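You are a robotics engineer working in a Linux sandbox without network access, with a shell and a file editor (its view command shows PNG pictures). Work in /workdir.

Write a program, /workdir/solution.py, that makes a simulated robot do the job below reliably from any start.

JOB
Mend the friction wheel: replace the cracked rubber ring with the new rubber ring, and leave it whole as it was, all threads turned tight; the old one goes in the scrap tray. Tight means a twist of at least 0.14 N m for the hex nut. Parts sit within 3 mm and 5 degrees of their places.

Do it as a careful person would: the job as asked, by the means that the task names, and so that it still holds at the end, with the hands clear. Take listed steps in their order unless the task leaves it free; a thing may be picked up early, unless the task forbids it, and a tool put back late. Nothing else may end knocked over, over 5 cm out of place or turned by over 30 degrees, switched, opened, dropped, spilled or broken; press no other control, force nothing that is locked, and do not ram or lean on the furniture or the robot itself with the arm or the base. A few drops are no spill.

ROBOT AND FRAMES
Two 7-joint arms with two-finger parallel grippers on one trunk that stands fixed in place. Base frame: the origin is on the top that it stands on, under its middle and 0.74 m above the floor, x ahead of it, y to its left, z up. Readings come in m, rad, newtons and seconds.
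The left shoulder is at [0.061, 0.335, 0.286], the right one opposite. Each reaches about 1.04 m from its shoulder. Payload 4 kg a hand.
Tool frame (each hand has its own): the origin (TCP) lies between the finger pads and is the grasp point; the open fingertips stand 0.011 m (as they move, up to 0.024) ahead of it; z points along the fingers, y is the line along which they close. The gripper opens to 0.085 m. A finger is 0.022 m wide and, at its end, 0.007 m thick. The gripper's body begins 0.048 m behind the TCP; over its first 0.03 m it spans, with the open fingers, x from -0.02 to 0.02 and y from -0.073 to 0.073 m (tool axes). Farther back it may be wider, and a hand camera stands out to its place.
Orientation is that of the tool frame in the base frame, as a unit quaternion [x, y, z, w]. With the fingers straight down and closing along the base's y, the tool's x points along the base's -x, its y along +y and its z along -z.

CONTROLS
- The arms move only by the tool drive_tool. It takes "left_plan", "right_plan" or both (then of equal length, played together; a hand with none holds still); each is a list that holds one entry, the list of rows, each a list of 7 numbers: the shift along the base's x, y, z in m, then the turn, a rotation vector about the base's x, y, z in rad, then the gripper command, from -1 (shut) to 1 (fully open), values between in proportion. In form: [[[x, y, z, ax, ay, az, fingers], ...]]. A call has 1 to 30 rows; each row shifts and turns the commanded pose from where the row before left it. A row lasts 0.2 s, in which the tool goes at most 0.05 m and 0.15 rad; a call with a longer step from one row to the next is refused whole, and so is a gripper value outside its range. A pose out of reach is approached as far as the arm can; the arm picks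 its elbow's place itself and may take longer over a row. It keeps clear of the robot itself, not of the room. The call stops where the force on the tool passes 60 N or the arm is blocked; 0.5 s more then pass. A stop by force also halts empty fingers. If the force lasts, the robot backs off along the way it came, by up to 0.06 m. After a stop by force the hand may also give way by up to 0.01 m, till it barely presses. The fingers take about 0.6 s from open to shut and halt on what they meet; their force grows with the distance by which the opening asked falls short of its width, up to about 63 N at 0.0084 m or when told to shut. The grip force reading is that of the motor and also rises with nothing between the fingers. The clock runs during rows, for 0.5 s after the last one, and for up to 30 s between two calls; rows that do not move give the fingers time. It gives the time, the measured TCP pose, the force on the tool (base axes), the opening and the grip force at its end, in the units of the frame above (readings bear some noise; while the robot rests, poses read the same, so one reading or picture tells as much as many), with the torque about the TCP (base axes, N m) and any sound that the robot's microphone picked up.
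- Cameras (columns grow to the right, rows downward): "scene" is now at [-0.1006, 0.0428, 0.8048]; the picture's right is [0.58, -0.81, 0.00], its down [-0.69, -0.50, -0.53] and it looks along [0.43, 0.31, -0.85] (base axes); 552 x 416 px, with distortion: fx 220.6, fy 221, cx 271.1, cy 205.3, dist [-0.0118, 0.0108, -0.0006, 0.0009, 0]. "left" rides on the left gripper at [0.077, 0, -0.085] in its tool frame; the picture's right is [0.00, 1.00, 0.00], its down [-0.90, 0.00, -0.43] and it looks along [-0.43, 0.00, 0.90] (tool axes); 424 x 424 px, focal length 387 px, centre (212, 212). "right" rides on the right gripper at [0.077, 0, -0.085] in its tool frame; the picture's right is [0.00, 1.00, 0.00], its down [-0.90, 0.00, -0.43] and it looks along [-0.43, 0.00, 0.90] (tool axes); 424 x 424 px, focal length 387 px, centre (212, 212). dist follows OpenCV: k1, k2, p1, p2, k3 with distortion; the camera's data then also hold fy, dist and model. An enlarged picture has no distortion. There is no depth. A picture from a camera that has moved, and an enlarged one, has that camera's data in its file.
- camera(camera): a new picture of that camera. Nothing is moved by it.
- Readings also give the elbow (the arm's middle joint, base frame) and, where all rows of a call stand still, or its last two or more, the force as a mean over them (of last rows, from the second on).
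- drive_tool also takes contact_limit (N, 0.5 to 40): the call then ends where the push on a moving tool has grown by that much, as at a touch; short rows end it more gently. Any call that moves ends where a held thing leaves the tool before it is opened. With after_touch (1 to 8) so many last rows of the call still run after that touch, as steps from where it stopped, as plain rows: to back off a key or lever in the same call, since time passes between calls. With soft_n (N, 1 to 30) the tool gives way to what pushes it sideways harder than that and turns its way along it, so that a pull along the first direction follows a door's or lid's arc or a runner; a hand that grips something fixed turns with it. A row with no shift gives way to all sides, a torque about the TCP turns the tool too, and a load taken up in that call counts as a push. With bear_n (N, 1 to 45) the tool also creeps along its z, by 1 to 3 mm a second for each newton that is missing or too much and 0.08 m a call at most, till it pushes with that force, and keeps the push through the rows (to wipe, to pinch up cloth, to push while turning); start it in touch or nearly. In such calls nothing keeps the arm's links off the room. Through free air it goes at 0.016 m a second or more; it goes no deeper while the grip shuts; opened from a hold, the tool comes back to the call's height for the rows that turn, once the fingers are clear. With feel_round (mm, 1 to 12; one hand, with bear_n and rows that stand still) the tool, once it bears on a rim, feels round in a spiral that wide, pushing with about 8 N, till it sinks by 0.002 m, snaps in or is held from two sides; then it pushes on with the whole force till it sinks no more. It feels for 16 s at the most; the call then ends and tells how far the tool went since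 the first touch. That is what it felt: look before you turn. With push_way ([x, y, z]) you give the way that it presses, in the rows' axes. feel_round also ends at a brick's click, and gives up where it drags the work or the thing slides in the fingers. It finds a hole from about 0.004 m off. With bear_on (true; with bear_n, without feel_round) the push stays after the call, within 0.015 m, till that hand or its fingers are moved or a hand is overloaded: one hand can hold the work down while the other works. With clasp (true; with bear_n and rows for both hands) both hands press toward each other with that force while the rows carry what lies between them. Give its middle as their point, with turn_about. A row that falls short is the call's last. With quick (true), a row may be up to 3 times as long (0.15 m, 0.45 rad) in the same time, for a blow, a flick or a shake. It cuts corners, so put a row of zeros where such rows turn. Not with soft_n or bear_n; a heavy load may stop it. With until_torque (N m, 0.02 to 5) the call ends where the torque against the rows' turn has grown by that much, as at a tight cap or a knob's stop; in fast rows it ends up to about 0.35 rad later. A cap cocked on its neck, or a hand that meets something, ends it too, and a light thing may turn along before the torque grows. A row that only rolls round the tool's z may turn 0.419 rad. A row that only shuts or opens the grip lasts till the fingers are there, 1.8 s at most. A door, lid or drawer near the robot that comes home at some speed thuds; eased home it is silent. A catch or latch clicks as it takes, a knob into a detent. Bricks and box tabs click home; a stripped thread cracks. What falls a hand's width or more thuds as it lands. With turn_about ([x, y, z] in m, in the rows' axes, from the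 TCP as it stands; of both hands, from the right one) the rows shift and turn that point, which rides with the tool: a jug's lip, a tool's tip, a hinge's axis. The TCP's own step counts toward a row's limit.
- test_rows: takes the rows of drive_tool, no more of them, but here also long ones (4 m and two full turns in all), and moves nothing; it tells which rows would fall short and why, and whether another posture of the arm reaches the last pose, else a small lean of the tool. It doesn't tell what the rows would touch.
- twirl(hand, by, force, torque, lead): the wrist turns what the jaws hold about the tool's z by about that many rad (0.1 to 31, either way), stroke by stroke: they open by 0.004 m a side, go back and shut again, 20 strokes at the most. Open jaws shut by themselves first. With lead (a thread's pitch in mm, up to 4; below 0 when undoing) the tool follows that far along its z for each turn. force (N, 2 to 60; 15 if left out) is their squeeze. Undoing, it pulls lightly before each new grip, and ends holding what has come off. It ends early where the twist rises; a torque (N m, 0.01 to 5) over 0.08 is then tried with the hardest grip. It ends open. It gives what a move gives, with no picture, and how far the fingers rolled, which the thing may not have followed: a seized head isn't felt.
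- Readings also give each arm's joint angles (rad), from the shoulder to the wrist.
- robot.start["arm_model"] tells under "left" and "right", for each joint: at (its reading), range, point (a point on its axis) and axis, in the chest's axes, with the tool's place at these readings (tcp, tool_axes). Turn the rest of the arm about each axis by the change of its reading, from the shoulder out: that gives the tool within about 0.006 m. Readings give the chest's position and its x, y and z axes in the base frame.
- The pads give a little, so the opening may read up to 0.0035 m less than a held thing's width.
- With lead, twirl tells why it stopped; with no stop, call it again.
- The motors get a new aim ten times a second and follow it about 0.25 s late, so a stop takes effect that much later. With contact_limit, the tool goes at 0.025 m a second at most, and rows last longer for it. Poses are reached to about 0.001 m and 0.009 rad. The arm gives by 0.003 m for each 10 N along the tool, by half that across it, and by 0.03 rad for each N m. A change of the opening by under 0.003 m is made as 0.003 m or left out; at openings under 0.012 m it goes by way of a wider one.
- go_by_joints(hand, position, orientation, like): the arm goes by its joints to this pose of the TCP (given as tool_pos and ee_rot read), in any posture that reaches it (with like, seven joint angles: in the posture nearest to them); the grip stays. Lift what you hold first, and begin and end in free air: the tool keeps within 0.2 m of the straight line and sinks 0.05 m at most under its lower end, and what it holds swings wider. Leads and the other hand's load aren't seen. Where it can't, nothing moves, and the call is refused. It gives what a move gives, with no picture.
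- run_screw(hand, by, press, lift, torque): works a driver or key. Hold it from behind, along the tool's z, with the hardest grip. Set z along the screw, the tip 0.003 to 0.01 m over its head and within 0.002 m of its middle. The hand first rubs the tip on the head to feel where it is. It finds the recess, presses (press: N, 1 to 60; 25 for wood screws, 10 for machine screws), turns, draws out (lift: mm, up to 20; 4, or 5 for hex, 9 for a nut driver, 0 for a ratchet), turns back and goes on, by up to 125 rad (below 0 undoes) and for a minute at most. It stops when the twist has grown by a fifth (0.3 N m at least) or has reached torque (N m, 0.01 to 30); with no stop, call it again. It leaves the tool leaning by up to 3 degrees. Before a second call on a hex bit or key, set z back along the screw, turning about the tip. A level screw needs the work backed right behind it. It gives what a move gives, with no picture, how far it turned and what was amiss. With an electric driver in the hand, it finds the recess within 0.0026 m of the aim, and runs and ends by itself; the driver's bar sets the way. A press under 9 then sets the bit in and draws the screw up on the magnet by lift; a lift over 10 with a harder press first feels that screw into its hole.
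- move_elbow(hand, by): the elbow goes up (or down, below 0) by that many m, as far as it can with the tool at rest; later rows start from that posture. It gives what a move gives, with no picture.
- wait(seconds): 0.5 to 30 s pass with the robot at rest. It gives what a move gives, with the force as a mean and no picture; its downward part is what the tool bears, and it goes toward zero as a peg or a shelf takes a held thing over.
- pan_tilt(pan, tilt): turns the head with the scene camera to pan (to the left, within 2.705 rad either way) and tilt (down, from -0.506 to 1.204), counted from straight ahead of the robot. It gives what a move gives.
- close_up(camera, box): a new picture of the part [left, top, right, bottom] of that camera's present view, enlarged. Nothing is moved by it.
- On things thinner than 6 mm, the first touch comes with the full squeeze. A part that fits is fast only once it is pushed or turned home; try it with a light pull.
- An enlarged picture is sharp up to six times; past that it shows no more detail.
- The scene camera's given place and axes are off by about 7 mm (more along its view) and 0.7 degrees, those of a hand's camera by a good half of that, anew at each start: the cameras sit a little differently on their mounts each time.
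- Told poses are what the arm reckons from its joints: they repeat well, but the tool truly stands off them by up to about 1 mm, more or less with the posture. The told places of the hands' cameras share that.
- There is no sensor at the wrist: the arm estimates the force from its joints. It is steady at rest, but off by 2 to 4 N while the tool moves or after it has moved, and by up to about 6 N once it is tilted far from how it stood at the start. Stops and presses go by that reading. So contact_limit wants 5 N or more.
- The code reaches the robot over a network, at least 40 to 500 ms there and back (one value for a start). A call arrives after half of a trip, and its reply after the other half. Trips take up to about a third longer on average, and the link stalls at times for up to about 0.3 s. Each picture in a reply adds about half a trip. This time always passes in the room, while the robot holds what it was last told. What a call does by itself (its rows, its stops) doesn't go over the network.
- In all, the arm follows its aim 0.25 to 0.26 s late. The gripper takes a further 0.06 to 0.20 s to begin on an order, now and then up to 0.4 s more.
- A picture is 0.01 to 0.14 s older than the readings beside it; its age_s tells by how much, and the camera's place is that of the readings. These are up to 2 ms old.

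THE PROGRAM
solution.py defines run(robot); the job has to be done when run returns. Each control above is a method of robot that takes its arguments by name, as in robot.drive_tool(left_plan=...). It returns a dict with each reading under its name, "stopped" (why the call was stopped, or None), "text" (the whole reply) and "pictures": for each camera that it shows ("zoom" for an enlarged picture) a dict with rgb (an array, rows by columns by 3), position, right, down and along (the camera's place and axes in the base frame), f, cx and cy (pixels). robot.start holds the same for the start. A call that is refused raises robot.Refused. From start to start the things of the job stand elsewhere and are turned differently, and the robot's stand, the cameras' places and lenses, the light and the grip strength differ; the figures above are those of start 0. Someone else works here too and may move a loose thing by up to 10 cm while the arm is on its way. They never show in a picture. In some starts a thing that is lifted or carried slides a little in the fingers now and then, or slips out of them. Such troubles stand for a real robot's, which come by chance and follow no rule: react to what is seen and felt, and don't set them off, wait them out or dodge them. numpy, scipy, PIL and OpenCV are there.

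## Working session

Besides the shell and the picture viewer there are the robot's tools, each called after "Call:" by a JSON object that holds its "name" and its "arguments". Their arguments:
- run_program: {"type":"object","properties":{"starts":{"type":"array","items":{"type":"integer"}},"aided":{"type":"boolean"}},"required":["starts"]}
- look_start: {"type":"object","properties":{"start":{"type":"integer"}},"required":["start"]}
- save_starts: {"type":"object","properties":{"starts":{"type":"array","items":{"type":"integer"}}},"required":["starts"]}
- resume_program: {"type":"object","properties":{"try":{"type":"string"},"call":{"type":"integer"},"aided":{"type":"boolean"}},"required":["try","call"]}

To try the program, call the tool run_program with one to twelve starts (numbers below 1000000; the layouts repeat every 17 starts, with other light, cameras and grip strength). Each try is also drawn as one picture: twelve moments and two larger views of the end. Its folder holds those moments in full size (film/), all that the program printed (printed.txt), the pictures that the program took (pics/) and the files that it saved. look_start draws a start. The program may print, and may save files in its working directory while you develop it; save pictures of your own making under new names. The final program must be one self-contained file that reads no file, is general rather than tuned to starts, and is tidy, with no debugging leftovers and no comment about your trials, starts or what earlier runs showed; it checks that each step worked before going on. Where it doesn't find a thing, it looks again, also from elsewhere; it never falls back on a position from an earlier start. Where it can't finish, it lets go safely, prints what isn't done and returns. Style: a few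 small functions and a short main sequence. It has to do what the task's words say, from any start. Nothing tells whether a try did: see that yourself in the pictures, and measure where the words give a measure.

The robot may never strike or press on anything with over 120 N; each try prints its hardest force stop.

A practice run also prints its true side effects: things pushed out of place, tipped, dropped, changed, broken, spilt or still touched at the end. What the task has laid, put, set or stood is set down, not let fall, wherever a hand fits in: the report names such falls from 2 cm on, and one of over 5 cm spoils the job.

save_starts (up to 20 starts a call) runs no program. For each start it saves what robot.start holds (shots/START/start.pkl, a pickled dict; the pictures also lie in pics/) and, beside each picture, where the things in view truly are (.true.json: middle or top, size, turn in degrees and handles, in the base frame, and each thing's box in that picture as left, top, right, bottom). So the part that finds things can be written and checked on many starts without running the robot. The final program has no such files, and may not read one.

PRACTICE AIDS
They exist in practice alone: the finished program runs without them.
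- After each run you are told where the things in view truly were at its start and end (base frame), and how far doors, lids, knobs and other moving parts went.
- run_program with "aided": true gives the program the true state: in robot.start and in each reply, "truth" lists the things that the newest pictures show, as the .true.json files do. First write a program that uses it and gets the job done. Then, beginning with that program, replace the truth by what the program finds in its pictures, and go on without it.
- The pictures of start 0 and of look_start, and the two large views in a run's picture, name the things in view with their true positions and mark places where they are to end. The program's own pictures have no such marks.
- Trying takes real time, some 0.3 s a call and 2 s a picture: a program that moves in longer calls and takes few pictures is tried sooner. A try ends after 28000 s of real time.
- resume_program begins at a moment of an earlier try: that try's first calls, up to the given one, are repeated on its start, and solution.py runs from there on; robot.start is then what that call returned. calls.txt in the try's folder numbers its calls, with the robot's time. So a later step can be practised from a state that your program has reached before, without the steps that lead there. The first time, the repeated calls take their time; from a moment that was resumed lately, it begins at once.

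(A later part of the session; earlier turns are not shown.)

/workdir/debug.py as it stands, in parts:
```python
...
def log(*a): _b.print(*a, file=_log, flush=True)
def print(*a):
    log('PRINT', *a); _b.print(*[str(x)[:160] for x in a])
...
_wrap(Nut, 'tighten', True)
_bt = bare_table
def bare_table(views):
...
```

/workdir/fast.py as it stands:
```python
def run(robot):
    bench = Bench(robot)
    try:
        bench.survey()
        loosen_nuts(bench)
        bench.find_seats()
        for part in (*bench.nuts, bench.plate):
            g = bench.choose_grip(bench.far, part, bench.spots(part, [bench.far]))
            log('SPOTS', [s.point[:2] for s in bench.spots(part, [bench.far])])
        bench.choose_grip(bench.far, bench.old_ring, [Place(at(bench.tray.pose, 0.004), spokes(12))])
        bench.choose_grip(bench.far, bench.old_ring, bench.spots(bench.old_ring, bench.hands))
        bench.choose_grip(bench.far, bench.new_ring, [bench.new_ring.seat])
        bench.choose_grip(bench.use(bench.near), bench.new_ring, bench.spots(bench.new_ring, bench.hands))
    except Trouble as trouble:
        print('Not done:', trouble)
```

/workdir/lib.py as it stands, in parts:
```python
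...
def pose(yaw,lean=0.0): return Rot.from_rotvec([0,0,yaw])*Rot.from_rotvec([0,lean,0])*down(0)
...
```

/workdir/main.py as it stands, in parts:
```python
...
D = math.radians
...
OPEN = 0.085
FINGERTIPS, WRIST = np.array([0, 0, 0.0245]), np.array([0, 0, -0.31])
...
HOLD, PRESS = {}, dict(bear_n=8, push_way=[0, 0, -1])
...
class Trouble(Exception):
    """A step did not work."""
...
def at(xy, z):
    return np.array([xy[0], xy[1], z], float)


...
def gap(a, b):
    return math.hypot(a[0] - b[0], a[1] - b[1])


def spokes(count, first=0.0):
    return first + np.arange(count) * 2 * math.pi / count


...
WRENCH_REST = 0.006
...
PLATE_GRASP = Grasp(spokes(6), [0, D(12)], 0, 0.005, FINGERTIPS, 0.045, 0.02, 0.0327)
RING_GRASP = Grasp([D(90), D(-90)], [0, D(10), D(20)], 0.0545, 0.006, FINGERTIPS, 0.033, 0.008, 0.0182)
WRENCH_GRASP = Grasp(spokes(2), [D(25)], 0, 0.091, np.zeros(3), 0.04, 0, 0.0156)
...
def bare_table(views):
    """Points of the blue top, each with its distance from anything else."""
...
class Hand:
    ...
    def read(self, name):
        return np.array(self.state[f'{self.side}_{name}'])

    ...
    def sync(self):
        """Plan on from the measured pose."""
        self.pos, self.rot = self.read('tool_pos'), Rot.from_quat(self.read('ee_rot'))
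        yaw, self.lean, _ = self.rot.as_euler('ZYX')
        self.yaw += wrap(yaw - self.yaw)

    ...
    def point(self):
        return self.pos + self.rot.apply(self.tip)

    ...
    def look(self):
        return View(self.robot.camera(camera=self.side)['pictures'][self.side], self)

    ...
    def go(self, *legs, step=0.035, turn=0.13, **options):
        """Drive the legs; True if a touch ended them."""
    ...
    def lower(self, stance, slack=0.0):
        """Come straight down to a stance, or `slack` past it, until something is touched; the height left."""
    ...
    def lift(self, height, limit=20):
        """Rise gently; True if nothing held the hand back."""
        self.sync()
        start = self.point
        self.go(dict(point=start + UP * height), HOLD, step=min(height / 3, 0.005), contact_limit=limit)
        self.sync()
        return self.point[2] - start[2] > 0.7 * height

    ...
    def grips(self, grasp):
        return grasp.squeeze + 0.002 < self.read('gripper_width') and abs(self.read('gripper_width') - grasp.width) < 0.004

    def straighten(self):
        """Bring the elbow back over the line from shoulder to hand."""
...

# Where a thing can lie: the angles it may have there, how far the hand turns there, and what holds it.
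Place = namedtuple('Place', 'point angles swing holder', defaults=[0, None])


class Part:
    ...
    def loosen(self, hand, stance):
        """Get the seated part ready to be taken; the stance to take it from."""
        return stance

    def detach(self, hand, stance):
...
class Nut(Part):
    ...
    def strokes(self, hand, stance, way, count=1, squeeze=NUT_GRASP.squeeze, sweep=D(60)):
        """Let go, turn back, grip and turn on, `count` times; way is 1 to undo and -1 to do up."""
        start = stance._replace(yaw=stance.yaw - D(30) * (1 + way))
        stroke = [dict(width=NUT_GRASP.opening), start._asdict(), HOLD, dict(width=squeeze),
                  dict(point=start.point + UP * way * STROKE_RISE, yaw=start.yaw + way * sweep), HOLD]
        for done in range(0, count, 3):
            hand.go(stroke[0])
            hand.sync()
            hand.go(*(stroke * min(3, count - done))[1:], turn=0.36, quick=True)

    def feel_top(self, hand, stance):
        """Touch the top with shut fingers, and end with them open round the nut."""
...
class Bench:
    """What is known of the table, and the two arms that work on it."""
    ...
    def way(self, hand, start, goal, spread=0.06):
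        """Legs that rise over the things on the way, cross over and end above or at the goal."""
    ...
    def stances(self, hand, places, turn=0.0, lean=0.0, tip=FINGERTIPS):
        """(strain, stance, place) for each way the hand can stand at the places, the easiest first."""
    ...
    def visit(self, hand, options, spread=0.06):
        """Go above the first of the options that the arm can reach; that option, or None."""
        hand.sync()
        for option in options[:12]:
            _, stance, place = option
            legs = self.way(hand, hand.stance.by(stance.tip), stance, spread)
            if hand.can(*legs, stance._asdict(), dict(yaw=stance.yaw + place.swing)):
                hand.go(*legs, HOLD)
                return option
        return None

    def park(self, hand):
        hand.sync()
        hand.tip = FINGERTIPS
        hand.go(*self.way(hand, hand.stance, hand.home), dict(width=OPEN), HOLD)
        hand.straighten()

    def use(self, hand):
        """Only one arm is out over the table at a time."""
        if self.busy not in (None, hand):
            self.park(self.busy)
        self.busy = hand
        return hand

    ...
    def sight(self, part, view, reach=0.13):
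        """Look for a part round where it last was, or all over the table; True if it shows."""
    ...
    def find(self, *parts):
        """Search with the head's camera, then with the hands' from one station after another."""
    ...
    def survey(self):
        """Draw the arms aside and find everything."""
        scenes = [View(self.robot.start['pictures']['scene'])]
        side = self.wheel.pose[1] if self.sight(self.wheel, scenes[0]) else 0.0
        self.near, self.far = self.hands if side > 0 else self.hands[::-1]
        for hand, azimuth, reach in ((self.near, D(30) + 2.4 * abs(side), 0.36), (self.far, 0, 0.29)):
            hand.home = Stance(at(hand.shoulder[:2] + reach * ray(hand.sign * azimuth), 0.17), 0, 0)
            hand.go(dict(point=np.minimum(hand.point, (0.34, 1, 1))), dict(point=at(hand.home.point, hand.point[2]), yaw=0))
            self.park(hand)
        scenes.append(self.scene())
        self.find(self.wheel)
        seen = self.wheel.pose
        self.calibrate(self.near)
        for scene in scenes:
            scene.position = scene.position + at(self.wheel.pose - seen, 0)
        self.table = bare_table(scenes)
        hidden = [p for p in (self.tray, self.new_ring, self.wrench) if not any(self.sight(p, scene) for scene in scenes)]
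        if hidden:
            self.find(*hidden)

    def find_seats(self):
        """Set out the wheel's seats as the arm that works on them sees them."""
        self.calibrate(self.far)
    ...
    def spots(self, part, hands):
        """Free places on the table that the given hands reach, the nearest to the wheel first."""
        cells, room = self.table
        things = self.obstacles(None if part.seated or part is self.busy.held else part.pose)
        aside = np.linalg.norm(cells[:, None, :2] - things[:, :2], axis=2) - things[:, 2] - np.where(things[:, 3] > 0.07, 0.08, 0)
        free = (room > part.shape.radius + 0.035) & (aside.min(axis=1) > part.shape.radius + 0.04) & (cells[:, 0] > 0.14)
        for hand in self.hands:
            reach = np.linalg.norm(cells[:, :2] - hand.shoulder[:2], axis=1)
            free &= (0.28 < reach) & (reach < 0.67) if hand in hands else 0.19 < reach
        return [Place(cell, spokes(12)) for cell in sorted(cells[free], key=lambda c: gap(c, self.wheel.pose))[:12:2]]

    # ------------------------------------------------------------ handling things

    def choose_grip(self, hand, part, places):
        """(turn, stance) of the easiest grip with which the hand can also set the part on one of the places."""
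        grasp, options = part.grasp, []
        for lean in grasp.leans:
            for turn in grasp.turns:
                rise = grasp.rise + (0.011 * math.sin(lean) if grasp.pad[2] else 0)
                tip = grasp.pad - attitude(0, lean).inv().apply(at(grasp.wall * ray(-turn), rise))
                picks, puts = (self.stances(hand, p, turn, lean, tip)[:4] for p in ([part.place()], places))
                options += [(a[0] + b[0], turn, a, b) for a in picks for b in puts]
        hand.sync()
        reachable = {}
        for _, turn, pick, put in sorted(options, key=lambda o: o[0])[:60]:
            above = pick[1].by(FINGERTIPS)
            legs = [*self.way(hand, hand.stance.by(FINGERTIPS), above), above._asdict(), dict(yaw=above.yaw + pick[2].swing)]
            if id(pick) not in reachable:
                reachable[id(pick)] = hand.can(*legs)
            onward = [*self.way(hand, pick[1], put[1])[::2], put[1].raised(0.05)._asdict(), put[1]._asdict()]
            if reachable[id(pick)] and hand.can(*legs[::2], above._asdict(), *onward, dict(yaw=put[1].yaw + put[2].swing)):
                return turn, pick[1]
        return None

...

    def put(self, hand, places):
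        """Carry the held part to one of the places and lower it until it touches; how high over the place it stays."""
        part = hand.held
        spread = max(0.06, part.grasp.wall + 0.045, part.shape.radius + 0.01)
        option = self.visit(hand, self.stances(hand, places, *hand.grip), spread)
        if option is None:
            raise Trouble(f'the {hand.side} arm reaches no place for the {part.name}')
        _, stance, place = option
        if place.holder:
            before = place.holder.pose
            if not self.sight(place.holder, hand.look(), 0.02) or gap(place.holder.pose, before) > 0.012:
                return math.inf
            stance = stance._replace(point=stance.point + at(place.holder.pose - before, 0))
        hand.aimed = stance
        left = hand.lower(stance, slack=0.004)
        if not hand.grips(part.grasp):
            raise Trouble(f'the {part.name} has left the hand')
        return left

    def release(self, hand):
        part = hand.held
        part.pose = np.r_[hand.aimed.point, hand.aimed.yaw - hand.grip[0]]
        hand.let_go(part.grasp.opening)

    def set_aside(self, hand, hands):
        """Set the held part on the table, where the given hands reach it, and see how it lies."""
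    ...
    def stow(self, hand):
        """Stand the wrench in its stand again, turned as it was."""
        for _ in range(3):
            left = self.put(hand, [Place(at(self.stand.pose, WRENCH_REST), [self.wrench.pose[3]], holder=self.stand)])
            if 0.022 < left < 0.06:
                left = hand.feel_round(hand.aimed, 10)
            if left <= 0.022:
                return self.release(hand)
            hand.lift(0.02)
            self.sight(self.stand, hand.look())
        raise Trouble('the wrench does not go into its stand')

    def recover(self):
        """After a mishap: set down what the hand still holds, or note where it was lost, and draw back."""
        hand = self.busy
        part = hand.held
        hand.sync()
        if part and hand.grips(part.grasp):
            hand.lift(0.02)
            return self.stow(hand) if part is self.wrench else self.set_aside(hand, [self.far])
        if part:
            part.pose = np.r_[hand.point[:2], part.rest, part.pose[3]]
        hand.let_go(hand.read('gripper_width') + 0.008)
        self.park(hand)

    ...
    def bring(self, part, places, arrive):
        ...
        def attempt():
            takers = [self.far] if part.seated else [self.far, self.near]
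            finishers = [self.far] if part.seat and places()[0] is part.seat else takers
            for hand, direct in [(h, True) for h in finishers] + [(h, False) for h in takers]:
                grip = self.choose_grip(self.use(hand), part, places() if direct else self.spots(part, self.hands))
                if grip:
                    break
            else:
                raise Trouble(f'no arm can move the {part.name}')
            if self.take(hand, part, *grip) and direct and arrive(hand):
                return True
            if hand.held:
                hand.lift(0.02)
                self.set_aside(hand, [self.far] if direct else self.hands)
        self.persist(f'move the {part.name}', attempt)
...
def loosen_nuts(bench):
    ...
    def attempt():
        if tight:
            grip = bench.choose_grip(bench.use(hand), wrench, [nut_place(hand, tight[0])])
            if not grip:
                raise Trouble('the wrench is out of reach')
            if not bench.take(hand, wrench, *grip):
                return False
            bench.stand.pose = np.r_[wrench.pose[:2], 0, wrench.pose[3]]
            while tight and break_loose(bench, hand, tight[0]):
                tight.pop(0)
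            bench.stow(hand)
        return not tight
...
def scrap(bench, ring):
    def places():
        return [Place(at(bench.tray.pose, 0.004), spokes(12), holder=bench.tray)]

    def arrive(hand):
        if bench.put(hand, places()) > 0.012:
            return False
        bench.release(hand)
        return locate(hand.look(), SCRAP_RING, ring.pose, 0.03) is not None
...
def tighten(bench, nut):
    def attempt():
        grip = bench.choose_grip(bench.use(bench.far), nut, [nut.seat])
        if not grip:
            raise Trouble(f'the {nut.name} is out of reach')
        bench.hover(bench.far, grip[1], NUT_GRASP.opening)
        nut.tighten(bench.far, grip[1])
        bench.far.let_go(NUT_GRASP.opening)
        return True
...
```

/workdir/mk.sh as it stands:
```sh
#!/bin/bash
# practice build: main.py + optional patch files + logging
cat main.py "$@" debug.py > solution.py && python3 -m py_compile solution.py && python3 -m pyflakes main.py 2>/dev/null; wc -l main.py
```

```bash
cd /workdir; python3 - <<'EOF'
s = open('main.py').read()
def rep(a, b, n=1):
    global s
    assert s.count(a) == n, (s.count(a), a)
    s = s.replace(a, b)
def between(a, b, new):
    global s
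    i = s.index(a); j = s.index(b, i)
    s = s[:i] + new + s[j:]
rep('''# Where a thing can lie: the angles it may have there, how far the hand turns there, and what holds it.
Place = namedtuple('Place', 'point angles swing holder', defaults=[0, None])
''', '''# Where a thing can lie, the angles it may have there, and how far the hand has to turn there.
Place = namedtuple('Place', 'point angles swing', defaults=[0])
''')
rep("0.0545, 0.006, FINGERTIPS, 0.033", "0.0545, 0.005, FINGERTIPS, 0.033")
rep("""        hand.go(*self.way(hand, hand.stance, hand.home), dict(width=OPEN), HOLD)
        hand.straighten()
""", """        if gap(hand.point, hand.home.point) > 0.01 or hand.point[2] > 0.2:
            hand.go(*self.way(hand, hand.stance, hand.home), dict(width=OPEN), HOLD)
            hand.straighten()
""")
rep("""        self.table = bare_table(scenes)
        hidden = [p for p in (self.tray, self.new_ring, self.wrench) if not any(self.sight(p, scene) for scene in scenes)]
        if hidden:
            self.find(*hidden)
""", """        hidden = [p for p in (self.tray, self.new_ring, self.wrench) if not any(self.sight(p, scene) for scene in scenes)]
        if hidden:
            self.find(*hidden)
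        cells, room = bare_table(scenes)
        self.table = cells, np.maximum(room, 0.1 - np.linalg.norm(cells - self.new_ring.pose[:3], axis=1))
""")
between("        free = (room > part.shape.radius", "    # ------------------------------------------------------------ handling", '''        free = (np.minimum(room - 0.02, aside.min(axis=1) - 0.025) > part.shape.radius) & (room > 0.045) & (cells[:, 0] > 0.14)
        cost = np.linalg.norm(cells - self.wheel.pose[:3], axis=1)
        for hand in self.hands:
            reach = np.linalg.norm(cells[:, :2] - hand.shoulder[:2], axis=1)
            free &= (0.18 < reach) & (reach < (0.67 if hand in hands else 2))
            cost += 3 * np.maximum(0.3 - reach, 0) * (hand in hands)
        return [Place(cell, spokes(12)) for cell in cells[free][np.argsort(cost[free])[:12:2]]]

''')
rep("""        hand.sync()
        reachable = {}
        for _, turn, pick, put in sorted(options, key=lambda o: o[0])[:60]:
""", """        reachable = {}
        for _, turn, pick, put in sorted(options, key=lambda o: o[0])[:60]:
            self.use(hand).sync()
""")
s = s.replace("choose_grip(self.use(hand), ", "choose_grip(hand, ").replace("choose_grip(bench.use(hand), ", "choose_grip(hand, ").replace("choose_grip(bench.use(bench.far), ", "choose_grip(bench.far, ")
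between("    def put(self, hand, places):", "    def release(", '''    def carry(self, hand, places):
        """Carry the held part over one of the places; the stance that sets it there."""
        part = hand.held
        spread = max(0.06, part.grasp.wall + 0.045, part.shape.radius + 0.01)
        stance = self.visit(hand, self.stances(hand, places, *hand.grip), spread)
        if stance is None:
            raise Trouble(f'the {hand.side} arm reaches no place for the {part.name}')
        return stance

    def put(self, hand, places):
        """Lower the held part on one of the places until it touches; how high over the place it stays."""
        hand.aimed = self.carry(hand, places)
        left = hand.lower(hand.aimed, slack=0.004)
        if not hand.grips(hand.held.grasp):
            raise Trouble(f'the {hand.held.name} has left the hand')
        return left

    def put_in(self, hand, holder, places):
        """Like put, after a look at whether the tray or stand is still where it was."""
        for height in holder.shape.radius + np.array([0.05, 0.13, 0.05]):
            self.carry(hand, [place._replace(point=at(place.point, height)) for place in places()])
            view, before = hand.look(), holder.pose
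            if (self.sight(holder, view, 0.02) or self.sight(holder, view)) and gap(holder.pose, before) < 0.02:
                return self.put(hand, places())
        raise Trouble(f'the {holder.name} does not show')

''')
rep('''"""Go above the first of the options that the arm can reach; that option, or None."""
        hand.sync()
        for option in options[:12]:
            _, stance, place = option
''', '''"""Go above the first of the options that the arm can reach; its stance, or None."""
        hand.sync()
        for _, stance, place in options[:12]:
''')
rep("                return option\n", "                return stance\n")
rep("""            left = self.put(hand, [Place(at(self.stand.pose, WRENCH_REST), [self.wrench.pose[3]], holder=self.stand)])
""", """            left = self.put_in(hand, self.stand, lambda: [Place(at(self.stand.pose, WRENCH_REST), [self.wrench.pose[3]])])
""")
rep("""            hand.lift(0.02)
            self.sight(self.stand, hand.look())
""", """            hand.lift(0.02)
""")
rep("else self.set_aside(hand, [self.far])", "else self.set_aside(hand, [hand])")
rep("""            takers = [self.far] if part.seated else [self.far, self.near]
            finishers = [self.far] if part.seat and places()[0] is part.seat else takers
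            for hand, direct in [(h, True) for h in finishers] + [(h, False) for h in takers]:
""", """            both = [self.far, self.near]
            for hand, direct in [(h, True) for h in (both if part.grasp.wall else both[:1])] + [(h, False) for h in both]:
""")
rep("self.set_aside(hand, [self.far] if direct else self.hands)", "self.set_aside(hand, [hand] if direct else both)")
rep("spokes(12), holder=bench.tray)]", "spokes(4, bench.tray.pose[3] + D(45)))]")
rep("if bench.put(hand, places()) > 0.012:", "if bench.put_in(hand, bench.tray, places) > 0.012:")
rep("""        return [Place(at(bench.tray.pose, 0.004), spokes(4, bench.tray.pose[3] + D(45)))]
""", """        return [Place(at(bench.tray.pose, 0.004), spokes(4, bench.tray.pose[3] + D(a))) for a in (45, 25, 65)]
""")
open('main.py', 'w').write(s)
d = open('debug.py').read()
d = d.replace("_bt = bare_table", """_sp = Bench.spots
def _sp2(s, part, hands):
    r = _sp(s, part, hands); log('<< spots', part.name, [h.side for h in hands], len(r), r[0].point if r else ''); return r
Bench.spots = _sp2
_sc = scrap
def scrap(bench, ring):
    for hs in ([bench.far], [bench.near], bench.hands): bench.spots(ring, hs)
    _sc(bench, ring)
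_bt = bare_table""")
open('debug.py', 'w').write(d)
EOF
./mk.sh
```

```text
952 main.py
```

Call:
{"name": "run_program", "arguments": {"starts": [34,35,36,40,44,46,47,37], "aided": true}}

```text
start 34: the program ran to its end; ended at 1623 s after 581 calls; force stops 0; side effects: none; picture: runs/027_start34/film.png
truly, at the start (base frame, m): new rubber ring middle [0.259, 0.083, 0.007], turned 17.0 degrees; side plate middle [0.2, 0.28, 0.056], turned 90.0 degrees; cracked rubber ring middle [0.2, 0.28, 0.04], turned 90.0 degrees; scrap tray middle [0.24, 0.617, 0.015], turned 74.0 degrees
truly, at the end (base frame, m): new rubber ring middle [0.201, 0.28, 0.04], turned 17.0 degrees; side plate middle [0.201, 0.28, 0.055], turned 90.0 degrees; hex nut middle [0.218, 0.25, 0.055], turned 89.0 degrees; cracked rubber ring middle [0.241, 0.617, 0.011], turned -180.0 degrees; scrap top [0.24, 0.617, 0.004], turned 74.0 degrees; scrap tray middle [0.24, 0.617, 0.015], turned 74.0 degrees; wrench stand middle [0.073, 0.467, 0.019], turned 85.0 degrees
Trying again: the scrap tray does not show
The wheel is mended.

start 35: the program ran to its end; ended at 1630 s after 603 calls; force stops 0; side effects: none; picture: runs/027_start35/film.png
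truly, at the start (base frame, m): new rubber ring middle [0.243, -0.515, 0.007], turned 154.0 degrees; side plate middle [0.2, -0.27, 0.056], turned 90.0 degrees; cracked rubber ring middle [0.2, -0.27, 0.04], turned 90.0 degrees; scrap top [0.255, -0.07, 0.004], turned 65.0 degrees; scrap tray middle [0.255, -0.07, 0.015], turned 65.0 degrees
truly, at the end (base frame, m): new rubber ring middle [0.201, -0.269, 0.04], turned 175.0 degrees; side plate middle [0.2, -0.271, 0.055], turned 90.0 degrees; hex nut middle [0.165, -0.27, 0.055], turned 83.0 degrees; hex nut middle [0.217, -0.3, 0.055], turned 97.0 degrees; hex nut middle [0.217, -0.24, 0.055], turned 96.0 degrees; cracked rubber ring middle [0.255, -0.07, 0.011], turned 95.0 degrees; scrap top [0.255, -0.07, 0.004], turned 65.0 degrees; leaflet middle [-0.1, -0.422, 0.133], turned 92.0 degrees
The wheel is mended.

start 36: the program ran to its end; ended at 1529 s after 549 calls; force stops 0; side effects: none; picture: runs/027_start36/film.png
truly, at the start (base frame, m): new rubber ring middle [0.248, -0.514, 0.007], turned 108.0 degrees; side plate middle [0.2, -0.32, 0.056], turned 90.0 degrees; hex nut middle [0.165, -0.32, 0.055], turned 90.0 degrees; hex nut middle [0.217, -0.35, 0.055], turned 90.0 degrees; cracked rubber ring middle [0.2, -0.32, 0.04], turned 90.0 degrees; scrap top [0.278, -0.074, 0.004], turned 113.0 degrees; scrap tray middle [0.278, -0.074, 0.015], turned 113.0 degrees
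truly, at the end (base frame, m): new rubber ring middle [0.201, -0.319, 0.04], turned -157.0 degrees; side plate middle [0.2, -0.32, 0.055], turned 90.0 degrees; hex nut middle [0.165, -0.32, 0.055], turned 96.0 degrees; hex nut middle [0.217, -0.35, 0.055], turned 91.0 degrees; hex nut middle [0.217, -0.29, 0.055], turned 46.0 degrees; cracked rubber ring middle [0.278, -0.072, 0.011], turned 157.0 degrees; scrap top [0.278, -0.074, 0.004], turned 113.0 degrees
The wheel is mended.

start 40: the program ran to its end; ended at 1455 s after 551 calls; force stops 0; side effects: none; picture: runs/027_start40/film.png
truly, at the start (base frame, m): new rubber ring middle [0.315, 0.055, 0.007], turned 58.0 degrees; side plate middle [0.15, 0.13, 0.056], turned 90.0 degrees; cracked rubber ring middle [0.15, 0.13, 0.04], turned 90.0 degrees; scrap top [0.234, 0.346, 0.004], turned 86.0 degrees
truly, at the end (base frame, m): new rubber ring middle [0.15, 0.129, 0.04], turned 159.0 degrees; side plate middle [0.151, 0.13, 0.055], turned 90.0 degrees; cracked rubber ring middle [0.233, 0.343, 0.011], turned 56.0 degrees; scrap top [0.234, 0.346, 0.004], turned 86.0 degrees; scrap tray middle [0.234, 0.346, 0.015], turned 86.0 degrees
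Trying again: the grip on the side plate failed
The wheel is mended.

start 44: the program ran to its end; ended at 156 s after 95 calls; force stops 0; side effects: none; picture: runs/027_start44/film.png
truly, at the start (base frame, m): new rubber ring middle [0.208, 0.237, 0.007], turned 96.0 degrees; side plate middle [0.15, 0.07, 0.056], turned -90.0 degrees; cracked rubber ring middle [0.15, 0.07, 0.04], turned -90.0 degrees; scrap top [0.07, -0.179, 0.004], turned -88.0 degrees; leaflet middle [0.449, 0.081, 0.133], turned -88.0 degrees; gearbox oil bottle middle [0.579, 0.4, 0.528], turned -107.0 degrees; socket wrench middle [0.255, -0.139, 0.057], turned -63.0 degrees; wrench stand middle [0.255, -0.139, 0.019], turned -63.0 degrees
truly, at the end (base frame, m): new rubber ring middle [0.208, 0.237, 0.007], turned 96.0 degrees; side plate middle [0.15, 0.07, 0.056], turned -90.0 degrees; hex nut middle [0.185, 0.07, 0.055], turned -89.0 degrees; cracked rubber ring middle [0.15, 0.07, 0.04], turned -90.0 degrees; scrap top [0.07, -0.179, 0.004], turned -88.0 degrees; wrench stand middle [0.255, -0.139, 0.019], turned -63.0 degrees; scrap tray middle [0.07, -0.179, 0.015], turned -88.0 degrees; gearbox oil bottle middle [0.579, 0.4, 0.528], turned -107.0 degrees; leaflet middle [0.449, 0.081, 0.133], turned -88.0 degrees
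Trying again: the left arm stopped: stopped in row 13 (left hand): the held thing left the tool; the commanded pose is now the measured one
Trying again: the left arm stopped: stopped in row 5 (left hand): the held thing left the tool; the commanded pose is now the measured one
Not done: could not loosen the nuts

start 46: the program ran to its end; ended at 1362 s after 539 calls; force stops 0; side effects: none; picture: runs/027_start46/film.png
truly, at the start (base frame, m): new rubber ring middle [0.309, -0.401, 0.007], turned 178.0 degrees; side plate middle [0.2, -0.22, 0.056], turned 90.0 degrees; cracked rubber ring middle [0.2, -0.22, 0.04], turned 90.0 degrees; scrap top [0.288, 0.053, 0.004], turned 115.0 degrees; scrap tray middle [0.288, 0.053, 0.015], turned 115.0 degrees
truly, at the end (base frame, m): new rubber ring middle [0.2, -0.221, 0.04], turned 74.0 degrees; side plate middle [0.201, -0.22, 0.055], turned 90.0 degrees; hex nut middle [0.165, -0.22, 0.055], turned 91.0 degrees; hex nut middle [0.217, -0.25, 0.055], turned 103.0 degrees; hex nut middle [0.218, -0.19, 0.055], turned 94.0 degrees; cracked rubber ring middle [0.288, 0.053, 0.011], turned 165.0 degrees; scrap top [0.288, 0.053, 0.004], turned 115.0 degrees; scrap tray middle [0.288, 0.053, 0.015], turned 115.0 degrees
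The wheel is mended.

start 47: the program ran to its end; ended at 1407 s after 552 calls; force stops 0; side effects: none; picture: runs/027_start47/film.png
truly, at the start (base frame, m): new rubber ring middle [0.198, 0.299, 0.007], turned -74.0 degrees; side plate middle [0.15, 0.07, 0.056], turned -90.0 degrees; cracked rubber ring middle [0.15, 0.07, 0.04], turned -90.0 degrees; scrap top [0.038, -0.167, 0.004], turned -87.0 degrees; socket wrench middle [0.248, -0.062, 0.057], turned -94.0 degrees; auger grease tin middle [0.579, 0.53, 0.463], turned -89.0 degrees; gearbox oil bottle middle [0.579, 0.4, 0.528], turned -107.0 degrees; leaflet middle [0.454, 0.241, 0.133], turned -99.0 degrees; wrench stand middle [0.248, -0.062, 0.019], turned -94.0 degrees
truly, at the end (base frame, m): new rubber ring middle [0.149, 0.071, 0.04], turned -16.0 degrees; side plate middle [0.151, 0.07, 0.055], turned -90.0 degrees; hex nut middle [0.185, 0.07, 0.055], turned -79.0 degrees; hex nut middle [0.132, 0.1, 0.055], turned -88.0 degrees; hex nut middle [0.132, 0.04, 0.055], turned -89.0 degrees; cracked rubber ring middle [0.041, -0.166, 0.011], turned -119.0 degrees; scrap top [0.038, -0.167, 0.004], turned -87.0 degrees; socket wrench middle [0.248, -0.062, 0.057], turned -93.0 degrees; wrench stand middle [0.248, -0.062, 0.019], turned -94.0 degrees; leaflet middle [0.454, 0.241, 0.133], turned -99.0 degrees; auger grease tin middle [0.579, 0.53, 0.463], turned -89.0 degrees; scrap tray middle [0.038, -0.167, 0.015], turned -87.0 degrees; chute slick can middle [0.579, -0.45, 0.514], turned -106.0 degrees; gearbox oil bottle middle [0.579, 0.4, 0.528], turned -107.0 degrees
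Trying again: the right arm stopped: stopped in row 7 (right hand): the held thing left the tool; the commanded pose is now the measured one
The wheel is mended.

start 37: the program ran to its end; ended at 1444 s after 556 calls; force stops 0; side effects: none; picture: runs/027_start37/film.png
truly, at the start (base frame, m): new rubber ring middle [0.195, -0.504, 0.007], turned -45.0 degrees; side plate middle [0.2, -0.32, 0.056], turned 90.0 degrees; cracked rubber ring middle [0.2, -0.32, 0.04], turned 90.0 degrees; scrap top [0.282, -0.014, 0.004], turned 118.0 degrees; scrap tray middle [0.282, -0.014, 0.015], turned 118.0 degrees
truly, at the end (base frame, m): new rubber ring middle [0.201, -0.32, 0.04], turned -85.0 degrees; side plate middle [0.2, -0.32, 0.055], turned 90.0 degrees; hex nut middle [0.165, -0.32, 0.055], turned 82.0 degrees; hex nut middle [0.217, -0.35, 0.055], turned 98.0 degrees; hex nut middle [0.217, -0.29, 0.055], turned 81.0 degrees; cracked rubber ring middle [0.282, -0.012, 0.011], turned 148.0 degrees; scrap top [0.282, -0.014, 0.004], turned 118.0 degrees; leaflet middle [-0.111, -0.439, 0.133], turned 94.0 degrees; scrap tray middle [0.282, -0.014, 0.015], turned 118.0 degrees
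The wheel is mended.
```

```bash
cd /workdir; grep -h -i "heard" runs/027_start*/log.txt | cut -c1-200 | head; sed -n '/>> tighten first/,/>> tighten second/p' runs/027_start36/log.txt | cut -c1-160 | tail -32;  sed -n '/>> tighten third/,$p' runs/027_start36/log.txt | cut -c1-200 | tail -22
```

```text
   #416 drive l t=1134 tip [ 0.2161 -0.2902  0.051 ] y29 l0 w0.0127 g21 F [0 3 2] q [ 1.2  1.  -0.3 -2. ] quick=True 
   #417 drive l t=1135 tip [ 0.2169 -0.2906  0.0498] y30 l0 w0.0245 g0 F [ 1  0 -1] q [ 1.2  1.  -0.3 -2. ]  
   #418 drive l t=1143 tip [ 0.2158 -0.2904  0.0506] y29 l-0 w0.0127 g22 F [-1  2  1] q [ 1.2  1.  -0.3 -2. ] quick=True 
   #419 drive l t=1147 tip [ 0.216  -0.2902  0.0745] y90 l-0 w0.0000 g44 F [ 0  0 -2] q [ 1.3  1.  -0.1 -2.9]  
   #420 drive l t=1149 tip [ 0.2171 -0.2897  0.0577] y90 l0 w0.0000 g44 F [ 0  0 -1] q [ 1.3  1.  -0.1 -2.9] contact_limit=7 stopped in row 8 (left hand): the f
   #421 drive l t=1150 tip [ 0.2166 -0.2897  0.0609] y90 l0 w0.0000 g44 F [ 0  0 -2] q [ 1.3  1.  -0.1 -2.9]  
   #422 drive l t=1152 tip [ 0.217  -0.2906  0.0579] y90 l0 w0.0000 g52 F [ 0 -1 -1] q [ 1.3  1.  -0.1 -2.9] contact_limit=7 stopped in row 6 (left hand): the f
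   #423 drive l t=1153 tip [ 0.2168 -0.2905  0.0612] y90 l0 w0.0000 g44 F [ 0  0 -2] q [ 1.3  1.  -0.1 -2.9]  
   #424 drive l t=1155 tip [ 0.2167 -0.2906  0.0736] y90 l0 w0.0239 g0 F [-1  0 -1] q [ 1.3  1.  -0.1 -2.9]  
   #425 drive l t=1157 tip [ 0.2164 -0.2901  0.0502] y90 l-0 w0.0239 g0 F [ 0 -2  2] q [ 1.3  1.  -0.1 -2.9] contact_limit=7 
<< feel_top first nut left [ 0.2165 -0.2902  0.05  ] y90 l0 -> 0.0079
<< spin first nut left [ 0.2165 -0.2902  0.0575] y90 l0 2 -> [ 0.2165 -0.2902  0.05  ] y90 l0
   #426 drive l t=1158 tip [ 0.2163 -0.29    0.05  ] y90 l0 w0.0239 g0 F [-1 -2  2] q [ 1.3  1.  -0.1 -2.9]  
   #427 drive l t=1160 tip [ 0.2163 -0.29    0.05  ] y60 l0 w0.0127 g20 F [ 0  0 -1] q [ 1.2  1.  -0.2 -2.5] quick=True 
   #428 drive l t=1162 tip [ 0.2162 -0.29    0.0499] y30 l-0 w0.0127 g20 F [1 0 0] q [ 1.2  1.  -0.3 -2. ]  
   #429 drive l t=1163 tip [ 0.2162 -0.29    0.0498] y30 l-0 w0.0245 g0 F [0 0 0] q [ 1.2  1.  -0.3 -2. ]  
   #430 drive l t=1166 tip [ 0.216  -0.2907  0.0503] y59 l-0 w0.0127 g22 F [-2 -1 -1] q [ 1.3  1.   0.  -2.3] quick=True 
   #431 drive l t=1168 tip [ 0.2156 -0.2903  0.0503] y29 l0 w0.0127 g21 F [-3  2  1] q [ 1.3  1.  -0.1 -1.9]  
   #432 drive l t=1169 tip [ 0.2165 -0.2908  0.05  ] y30 l0 w0.0245 g0 F [ 0  1 -1] q [ 1.3  1.  -0.1 -1.9]  
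   #433 drive l t=1172 tip [ 0.2161 -0.2903  0.05  ] y60 l-0 w0.0127 g22 F [ 0 -4 -1] q [ 1.5  1.   0.4 -2.2] quick=True 
   #434 drive l t=1174 tip [ 0.2161 -0.2903  0.05  ] y30 l-0 w0.0133 g22 F [-3 -1  0] q [ 1.4  1.   0.2 -1.7]  
   #435 drive l t=1175 tip [ 0.2168 -0.2896  0.0499] y30 l-0 w0.0245 g0 F [0 2 0] q [ 1.4  1.   0.2 -1.7]  
   #436 drive l t=1178 tip [ 0.2163 -0.2903  0.0499] y60 l0 w0.0149 g28 F [-1 -1 -2] q [ 1.6  1.   0.6 -2.1] quick=True 
   #437 drive l t=1179 tip [ 0.2163 -0.2903  0.0498] y60 l-0 w0.0236 g0 F [-1 -1 -3] q [ 1.6  1.   0.6 -2.1]  
   #438 drive l t=1182 tip [ 0.2163 -0.2899  0.0493] y29 l-0 w0.0143 g28 F [-1  1  0] q [ 1.4  1.   0.2 -1.7] quick=True 
   #439 drive l t=1184 tip [ 0.2167 -0.2903  0.1016] y30 l-0 w0.0245 g0 F [ 0  0 -2] q [ 1.4  0.9  0.3 -1.7]  
   #440 camera left ('hex nut', [0.217, -0.35, 0.062], 60.0, 0) ('hex nut', [0.217, -0.29, 0.055], 46.0, 0)
<< tighten first nut left [ 0.2165 -0.2902  0.0575] y90 l0 -> None
   #441 drive l t=1187 tip [ 0.2171 -0.2899  0.1521] y30 l-0 w0.0245 g0 F [-1  0 -3] q [ 1.4  0.9  0.3 -1.7]  
<< choose_grip  left second nut  -> (0.5236 [ 0.1638 -0.3202  0.0575] y30 l12)
   #444 drive l t=1189 tip [ 0.1634 -0.3206  0.1014] y30 l12 w0.0245 g0 F [1 0 0] q [ 1.4  0.9  0.1 -1.7]  
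>> tighten second nut left [ 0.1638 -0.3202  0.0575] y30 l12 t=1189
   #533 drive l t=1491 tip [ 0.2162 -0.3503  0.0504] y-30 l-0 w0.0239 g0 F [ 0 -1  0] q [ 1.3  1.2 -0.3 -0.9]  
   #534 drive l t=1493 tip [ 0.2163 -0.3502  0.0491] y-61 l0 w0.0127 g21 F [-2  0 -1] q [ 1.2  1.3 -0.7 -0.5] quick=True 
   #535 drive l t=1496 tip [ 0.2165 -0.3501  0.0491] y-90 l0 w0.0127 g21 F [-2  1 -2] q [ 1.2  1.3 -0.7  0. ]  
   #536 drive l t=1497 tip [ 0.217  -0.3506  0.0498] y-90 l0 w0.0245 g0 F [ 1  0 -2] q [ 1.2  1.3 -0.7  0. ]  
   #537 drive l t=1500 tip [ 0.2163 -0.3504  0.0504] y-60 l-0 w0.0127 g22 F [-2 -3  1] q [ 1.2  1.2 -0.4 -0.4] quick=True 
   #538 drive l t=1502 tip [ 0.2164 -0.3503  0.0503] y-90 l-0 w0.0127 g22 F [-1 -1  0] q [ 1.2  1.2 -0.5  0.1]  
   #539 drive l t=1503 tip [ 0.2165 -0.3499  0.0498] y-90 l-0 w0.0245 g0 F [ 0 -1 -2] q [ 1.2  1.2 -0.5  0.1]  
   #540 drive l t=1506 tip [ 0.2164 -0.3501  0.0502] y-61 l0 w0.0127 g22 F [0 0 2] q [ 1.3  1.2 -0.2 -0.3] quick=True 
   #541 drive l t=1508 tip [ 0.2166 -0.3501  0.0501] y-90 l0 w0.0127 g22 F [ 1 -2 -1] q [ 1.3  1.2 -0.3  0.2]  
   #542 drive l t=1509 tip [ 0.2166 -0.3498  0.0495] y-90 l0 w0.0245 g0 F [ 1  0 -2] q [ 1.3  1.2 -0.3  0.2]  
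   #543 drive l t=1512 tip [ 0.2163 -0.3505  0.0495] y-60 l-0 w0.0143 g28 F [-2  1  1] q [ 1.4  1.2  0.1 -0.3] quick=True 
   #544 drive l t=1513 tip [ 0.2171 -0.351   0.0499] y-60 l-0 w0.0245 g0 F [-1  0  0] q [ 1.4  1.2  0.1 -0.3]  
   #545 drive l t=1516 tip [ 0.2165 -0.3502  0.0501] y-90 l-0 w0.0149 g54 F [ 1 -3 -1] q [ 1.3  1.2 -0.3  0.1] quick=True 
   #546 drive l t=1519 tip [ 0.2161 -0.3503  0.1017] y-90 l-0 w0.0236 g0 F [ 0 -1  1] q [ 1.3  1.2 -0.3  0.2]  
   #547 camera left ('hex nut', [0.217, -0.35, 0.055], 91.0, 0)
<< tighten third nut left [ 0.2167 -0.3502  0.0575] y-30 l0 -> None
   #548 drive l t=1521 tip [ 0.2163 -0.35    0.1514] y-90 l-0 w0.0236 g0 F [0 0 0] q [ 1.3  1.2 -0.3  0.2]  
PRINT The wheel is mended.
>> park  left t=1521
   #549 drive l t=1529 tip [0.3512 0.3358 0.1706] y0 l0 w0.0853 g0 F [1 0 0] q [0.2 0.1 0.3 0.1]  
<< park  left -> None
END t=1529 calls 549 tests 54
```

```bash
cd /workdir; sed -n '/>> take/,$p' runs/027_start44/log.txt | cut -c1-220 | head -60
```

```text
>> take  left wrench 3.1416 [ 0.2631 -0.1406  0.006 ] y-241 l25 t=37
   #27 drive l t=46 tip [ 0.2583 -0.1301  0.1333] y140 l24 w0.0851 g0 F [ 2 -1  0] q [ 0.6  0.7 -1.1  1.5]  
   #28 drive l t=48 tip [ 0.2674 -0.1504  0.1328] y119 l25 w0.0403 g0 F [1 0 0] q [ 0.4  0.8 -1.2  1.9]  
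   #29 camera left
<< sight  wrench  -> True [ 0.2553 -0.1367  0.006  -1.1082]
   #30 drive l t=52 tip [ 0.2554 -0.1361  0.0059] y117 l25 w0.0403 g0 F [1 0 0] q [ 0.5  0.8 -1.1  1.7] contact_limit=7 
   #31 drive l t=54 tip [ 0.255  -0.1363  0.0073] y116 l25 w0.0157 g64 F [ 1 -1  0] q [ 0.5  0.9 -1.1  1.7]  
   #32 drive l t=56 tip [ 0.2554 -0.1365  0.0364] y116 l25 w0.0157 g64 F [ 0  0 -2] q [ 0.4  0.8 -1.1  1.8] contact_limit=20 
<< take  left wrench 3.1416 [ 0.2631 -0.1406  0.006 ] y-241 l25 -> True
>> break_loose  left 0 t=56
   #34 drive l t=59 tip [0.2075 0.0032 0.0935] y-175 l25 w0.0000 g43 F [ 2 -1 -1] q [ 0.8  0.5 -1.   0.8]  stopped in row 13 (left hand): the held thing left the tool; the comma
PRINT Trying again: the left arm stopped: stopped in row 13 (left hand): the held thing left the tool; the commanded pose is now the measured one
   #35 drive l t=61 tip [0.2174 0.0037 0.2122] y-175 l25 w0.0079 g0 F [ 1 -1 -2] q [ 0.7  0.4 -1.1  0.9]  
>> park  left t=61
   #36 drive l t=67 tip [0.3418 0.5614 0.1698] y0 l0 w0.0851 g0 F [ 1 -1 -1] q [-0.8  0.3 -0.1  0.7]  
<< park  left -> None
<< choose_grip  left wrench  -> (0.0000 [0.208  0.0032 0.006 ] y-63 l25)
>> take  left wrench 0.0000 [0.208  0.0032 0.006 ] y-63 l25 t=67
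   #39 drive l t=75 tip [0.2031 0.0128 0.1332] y-64 l25 w0.0403 g0 F [0 0 0] q [ 0.8  0.7 -0.6 -0.3]  
   #40 camera left ('socket ', [0.217, -0.025, 0.051], -8.0, 0)
<< sight  wrench  -> True [ 0.2163 -0.0264  0.006  -0.1515]
<< take  left wrench 0.0000 [0.208  0.0032 0.006 ] y-63 l25 -> False
<< choose_grip  left wrench  -> (0.0000 [ 0.2163 -0.0264  0.006 ] y-9 l25)
>> take  left wrench 0.0000 [ 0.2163 -0.0264  0.006 ] y-9 l25 t=75
   #43 drive l t=78 tip [ 0.2069 -0.0258  0.1338] y-9 l25 w0.0403 g0 F [1 1 0] q [ 0.6  0.6 -0.4 -0.8]  
   #44 camera left
<< sight  wrench  -> True [ 0.2198 -0.0237  0.006  -0.1345]
   #45 drive l t=82 tip [ 0.2188 -0.0232  0.0054] y-8 l25 w0.0403 g0 F [0 2 0] q [ 0.6  0.7 -0.4 -0.8] contact_limit=7 
   #46 drive l t=83 tip [ 0.2188 -0.0233  0.0055] y-8 l25 w0.0160 g64 F [0 2 1] q [ 0.6  0.7 -0.4 -0.8]  
   #47 drive l t=85 tip [ 0.2193 -0.023   0.0359] y-8 l25 w0.0160 g63 F [ 1  1 -3] q [ 0.6  0.7 -0.4 -0.8] contact_limit=20 
<< take  left wrench 0.0000 [ 0.2163 -0.0264  0.006 ] y-9 l25 -> True
>> break_loose  left 0 t=85
   #49 drive l t=90 tip [0.1846 0.073  0.0905] y-140 l25 w0.0160 g64 F [ 2 -1 -1] q [ 0.8  0.5 -0.9  0.3]  
   #50 drive l t=92 tip [0.185  0.0719 0.066 ] y-140 l25 w0.0160 g63 F [ 2 -1  2] q [ 0.8  0.5 -0.9  0.3] contact_limit=7 stopped in row 10 (left hand): the force on the tool changed by as muc
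   #51 drive l t=93 tip [0.1858 0.0721 0.069 ] y-140 l25 w0.0160 g64 F [ 2 -2  0] q [ 0.8  0.5 -0.9  0.3]  
   #52 drive l t=95 tip [0.1838 0.072  0.0661] y-140 l25 w0.0160 g63 F [ 2 -1  0] q [ 0.8  0.5 -0.9  0.3] contact_limit=7 stopped in row 5 (left hand): the force on the tool changed by as much
   #53 drive l t=96 tip [0.1848 0.0715 0.0691] y-140 l25 w0.0160 g64 F [ 2  0 -2] q [ 0.8  0.5 -0.9  0.3]  
<< put  left  -> 0.0061
<< break_loose  left 0 -> False
>> stow  left t=96
   #55 drive l t=100 tip [ 0.2197 -0.0242  0.0995] y-8 l25 w0.0160 g64 F [ 0  3 -2] q [ 0.6  0.6 -0.5 -0.8]  
   #56 camera left ('hex nut', [0.185, 0.07, 0.055], -89.0, 0) ('hex nut', [0.132, 0.1, 0.055], -90.0, 0) ('hex nut', [0.132, 0.04, 0.055], -90.0, 0) ('socket ', [0.217, -0.024, 0.145], -8.0, 1)
<< sight  wrench stand  0.0200 -> False
<< sight  wrench stand  -> True [ 0.2397  0.0297  0.     -0.4742]
   #58 drive l t=102 tip [0.2384 0.0303 0.1804] y-8 l25 w0.0160 g64 F [ 1  1 -1] q [ 0.5  0.4 -0.5 -0.8]  
   #59 camera left ('socket ', [0.236, 0.03, 0.225], -8.0, 0)
<< sight  wrench stand  0.0200 -> True [ 0.2298  0.0428  0.     -0.1407]
   #61 drive l t=104 tip [0.2303 0.0419 0.091 ] y-8 l25 w0.0160 g64 F [0 2 0] q [ 0.5  0.5 -0.4 -0.7]  
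   #62 drive l t=109 tip [0.2313 0.0433 0.0063] y-8 l25 w0.0160 g64 F [1 1 1] q [ 0.5  0.7 -0.4 -0.7] contact_limit=7 stopped in row 21 (left hand): the force on the tool changed by as muc
<< put  left  -> 0.0003
   #63 drive l t=111 tip [0.2197 0.0447 0.1244] y-8 l25 w0.0403 g0 F [1 0 0] q [ 0.5  0.6 -0.4 -0.7]  
<< release  left -> None
<< stow  left -> None
<< choose_grip  left wrench  -> (0.0000 [0.2298 0.0428 0.006 ] y-8 l25)
>> take  left wrench 0.0000 [0.2298 0.0428 0.006 ] y-8 l25 t=111
   #66 drive l t=113 tip [0.2192 0.0445 0.1328] y-8 l25 w0.0403 g0 F [1 0 0] q [ 0.5  0.5 -0.4 -0.7]  
   #67 camera left ('socket ', [0.229, 0.042, 0.051], -8.0, 0)
<< sight  wrench  -> False
>> find  wrench t=113
   #68 camera scene
```

```bash
cd /workdir; grep -n -E "^ *(5[0-9][0-9]|4[0-9][0-9])" runs/027_start36/calls.txt | awk '$0 ~ /11[56][0-9]\.|117[0-9]\./' | cut -c1-140 | head -24; for s in 34 35 37 40 46 47; do echo == $s; grep -E "^<< tighten" -B3 runs/027_start$s/log.txt | grep -E "quick|camera" | cut -c1-150 | sed 's/tip \[[^]]*\]//; s/q \[[^]]*\]//'; done
```

```text
421:421 1150.3 s drive_tool
422:422 1152.1 s drive_tool
423:423 1153.1 s drive_tool
424:424 1154.8 s drive_tool
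425:425 1157.1 s drive_tool
426:426 1158.0 s drive_tool
427:427 1160.2 s drive_tool
428:428 1162.1 s drive_tool
429:429 1163.2 s drive_tool
430:430 1165.8 s drive_tool
431:431 1167.7 s drive_tool
432:432 1168.8 s drive_tool
433:433 1171.7 s drive_tool
434:434 1173.6 s drive_tool
435:435 1174.9 s drive_tool
436:436 1177.6 s drive_tool
437:437 1178.9 s drive_tool
== 34
   #467 drive r t=1253  y-90 l0 w0.0148 g42 F [ 1 -2  2]  quick=True 
   #469 camera right ('side pl', [0.201, 0.28, 0.055], 90.0, 0) ('hex nut', [0.165, 0.28, 0.062], 61.0, 0) ('hex nut', [0.218, 0.25, 0.055], 89.0, 0) 
   #522 drive r t=1432  y30 l0 w0.0148 g68 F [-3 -2  0]  quick=True 
   #524 camera right ('hex nut', [0.218, 0.31, 0.055], 97.0, 0)
   #576 drive r t=1605  y-30 l12 w0.0148 g67 F [-1  3 -1]  quick=True 
   #578 camera right ('hex nut', [0.165, 0.28, 0.055], 27.0, 0)
== 35
   #493 drive l t=1290  y-90 l-0 w0.0148 g44 F [-1  0 -2]  quick=True 
   #495 camera left ('new rub', [0.201, -0.269, 0.04], 175.0, 0) ('side pl', [0.2, -0.271, 0.055], 90.0, 0) ('hex nut', [0.165, -0.27, 0.062], 60.0, 0
   #546 drive l t=1456  y30 l-0 w0.0148 g66 F [-1  2  1]  quick=True 
   #548 camera left ('hex nut', [0.217, -0.24, 0.055], 96.0, 0)
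   #599 drive l t=1618  y-29 l12 w0.0148 g66 F [-1 -2 -3]  quick=True 
   #601 camera left ('hex nut', [0.165, -0.27, 0.055], 83.0, 0) ('hex nut', [0.217, -0.3, 0.055], 97.0, 0)
== 37
   #434 drive l t=1092  y-90 l0 w0.0148 g44 F [-1  0  0]  quick=True 
   #436 camera left ('side pl', [0.2, -0.32, 0.055], 90.0, 0) ('hex nut', [0.165, -0.32, 0.062], 60.0, 0) ('hex nut', [0.217, -0.35, 0.055], 97.0, 0) 
   #489 drive l t=1256  y30 l0 w0.0148 g73 F [0 1 1]  quick=True 
   #491 camera left ('hex nut', [0.217, -0.29, 0.055], 81.0, 0)
   #552 drive l t=1431  y-30 l12 w0.0148 g72 F [-1 -2  1]  quick=True 
   #554 camera left ('hex nut', [0.165, -0.32, 0.055], 82.0, 0) ('hex nut', [0.217, -0.35, 0.055], 98.0, 0)
== 40
   #443 drive r t=1116  y90 l0 w0.0144 g28 F [ 0  0 -2]  quick=True 
   #445 camera right ('hex nut', [0.115, 0.13, 0.062], 61.0, 0) ('hex nut', [0.168, 0.1, 0.055], 106.0, 0) ('hex nut', [0.168, 0.16, 0.062], 61.0, 0)
   #495 drive r t=1278  y30 l0 w0.0148 g44 F [-1  0  0]  quick=True 
   #497 camera right ('side pl', [0.151, 0.13, 0.055], 90.0, 0) ('hex nut', [0.168, 0.16, 0.055], 98.0, 0)
   #546 drive r t=1438  y-30 l0 w0.0148 g53 F [0 1 1]  quick=True 
   #548 camera right ('hex nut', [0.115, 0.13, 0.055], 91.0, 0)
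== 46
   #425 drive l t=1035  y-91 l-0 w0.0144 g28 F [0 4 1]  quick=True 
   #427 camera left ('side pl', [0.201, -0.22, 0.056], 90.0, 0) ('hex nut', [0.165, -0.22, 0.062], 60.0, 0) ('hex nut', [0.218, -0.25, 0.055], 103.0, 
   #477 drive l t=1191  y30 l0 w0.0148 g55 F [0 2 1]  quick=True 
   #479 camera left ('side pl', [0.201, -0.22, 0.055], 90.0, 0) ('hex nut', [0.218, -0.19, 0.055], 94.0, 0)
   #535 drive l t=1350  y-30 l-0 w0.0148 g49 F [2 0 0]  quick=True 
   #537 camera left ('hex nut', [0.165, -0.22, 0.055], 91.0, 0) ('hex nut', [0.217, -0.25, 0.055], 103.0, 0)
== 47
   #435 drive r t=1071  y-30 l0 w0.0148 g30 F [0 1 1]  quick=True 
   #437 camera right ('side pl', [0.151, 0.07, 0.055], -90.0, 0) ('hex nut', [0.185, 0.07, 0.055], -79.0, 0) ('hex nut', [0.132, 0.04, 0.062], -120.0,
   #490 drive r t=1236  y90 l-0 w0.0148 g57 F [1 1 2]  quick=True 
   #492 camera right ('side pl', [0.15, 0.07, 0.055], -90.0, 0) ('hex nut', [0.132, 0.1, 0.055], -88.0, 0)
   #548 drive r t=1397  y30 l0 w0.0148 g52 F [0 2 0]  quick=True 
   #550 camera right ('hex nut', [0.132, 0.04, 0.055], -89.0, 0)
```

```bash
cd /workdir; cat > solution.py <<'EOF'
import math, numpy as np
def run(robot):
    def go(deg, w, n=1):
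        g = 2*w/0.085-1
        return robot.drive_tool(left_plan=[[[0,0,0,0,0,math.radians(deg)/n,g]]*n+[[0,0,0,0,0,0,g]]*3])
    def nut():
        return [t['yaw'] for t in robot.camera(camera='left')['truth'] if t['name']=='hex nut' and abs(t['centre'][1]+0.29)<0.005]
    go(0,0.024); go(30,0.024,4)
    for w in (0.008, 0.008, 0.008):
        go(0,w); out=[]
        for k in range(12):
            r=go(-5,w); out.append(f"{r['left_ft_torque'][2]:.2f}/{r['left_gripper_width']*1000:.1f}")
        print(' '.join(out), r['left_grasp_force'], nut())
        go(0,0.024); go(60,0.024,8)
EOF
```

```text
(no output)
```

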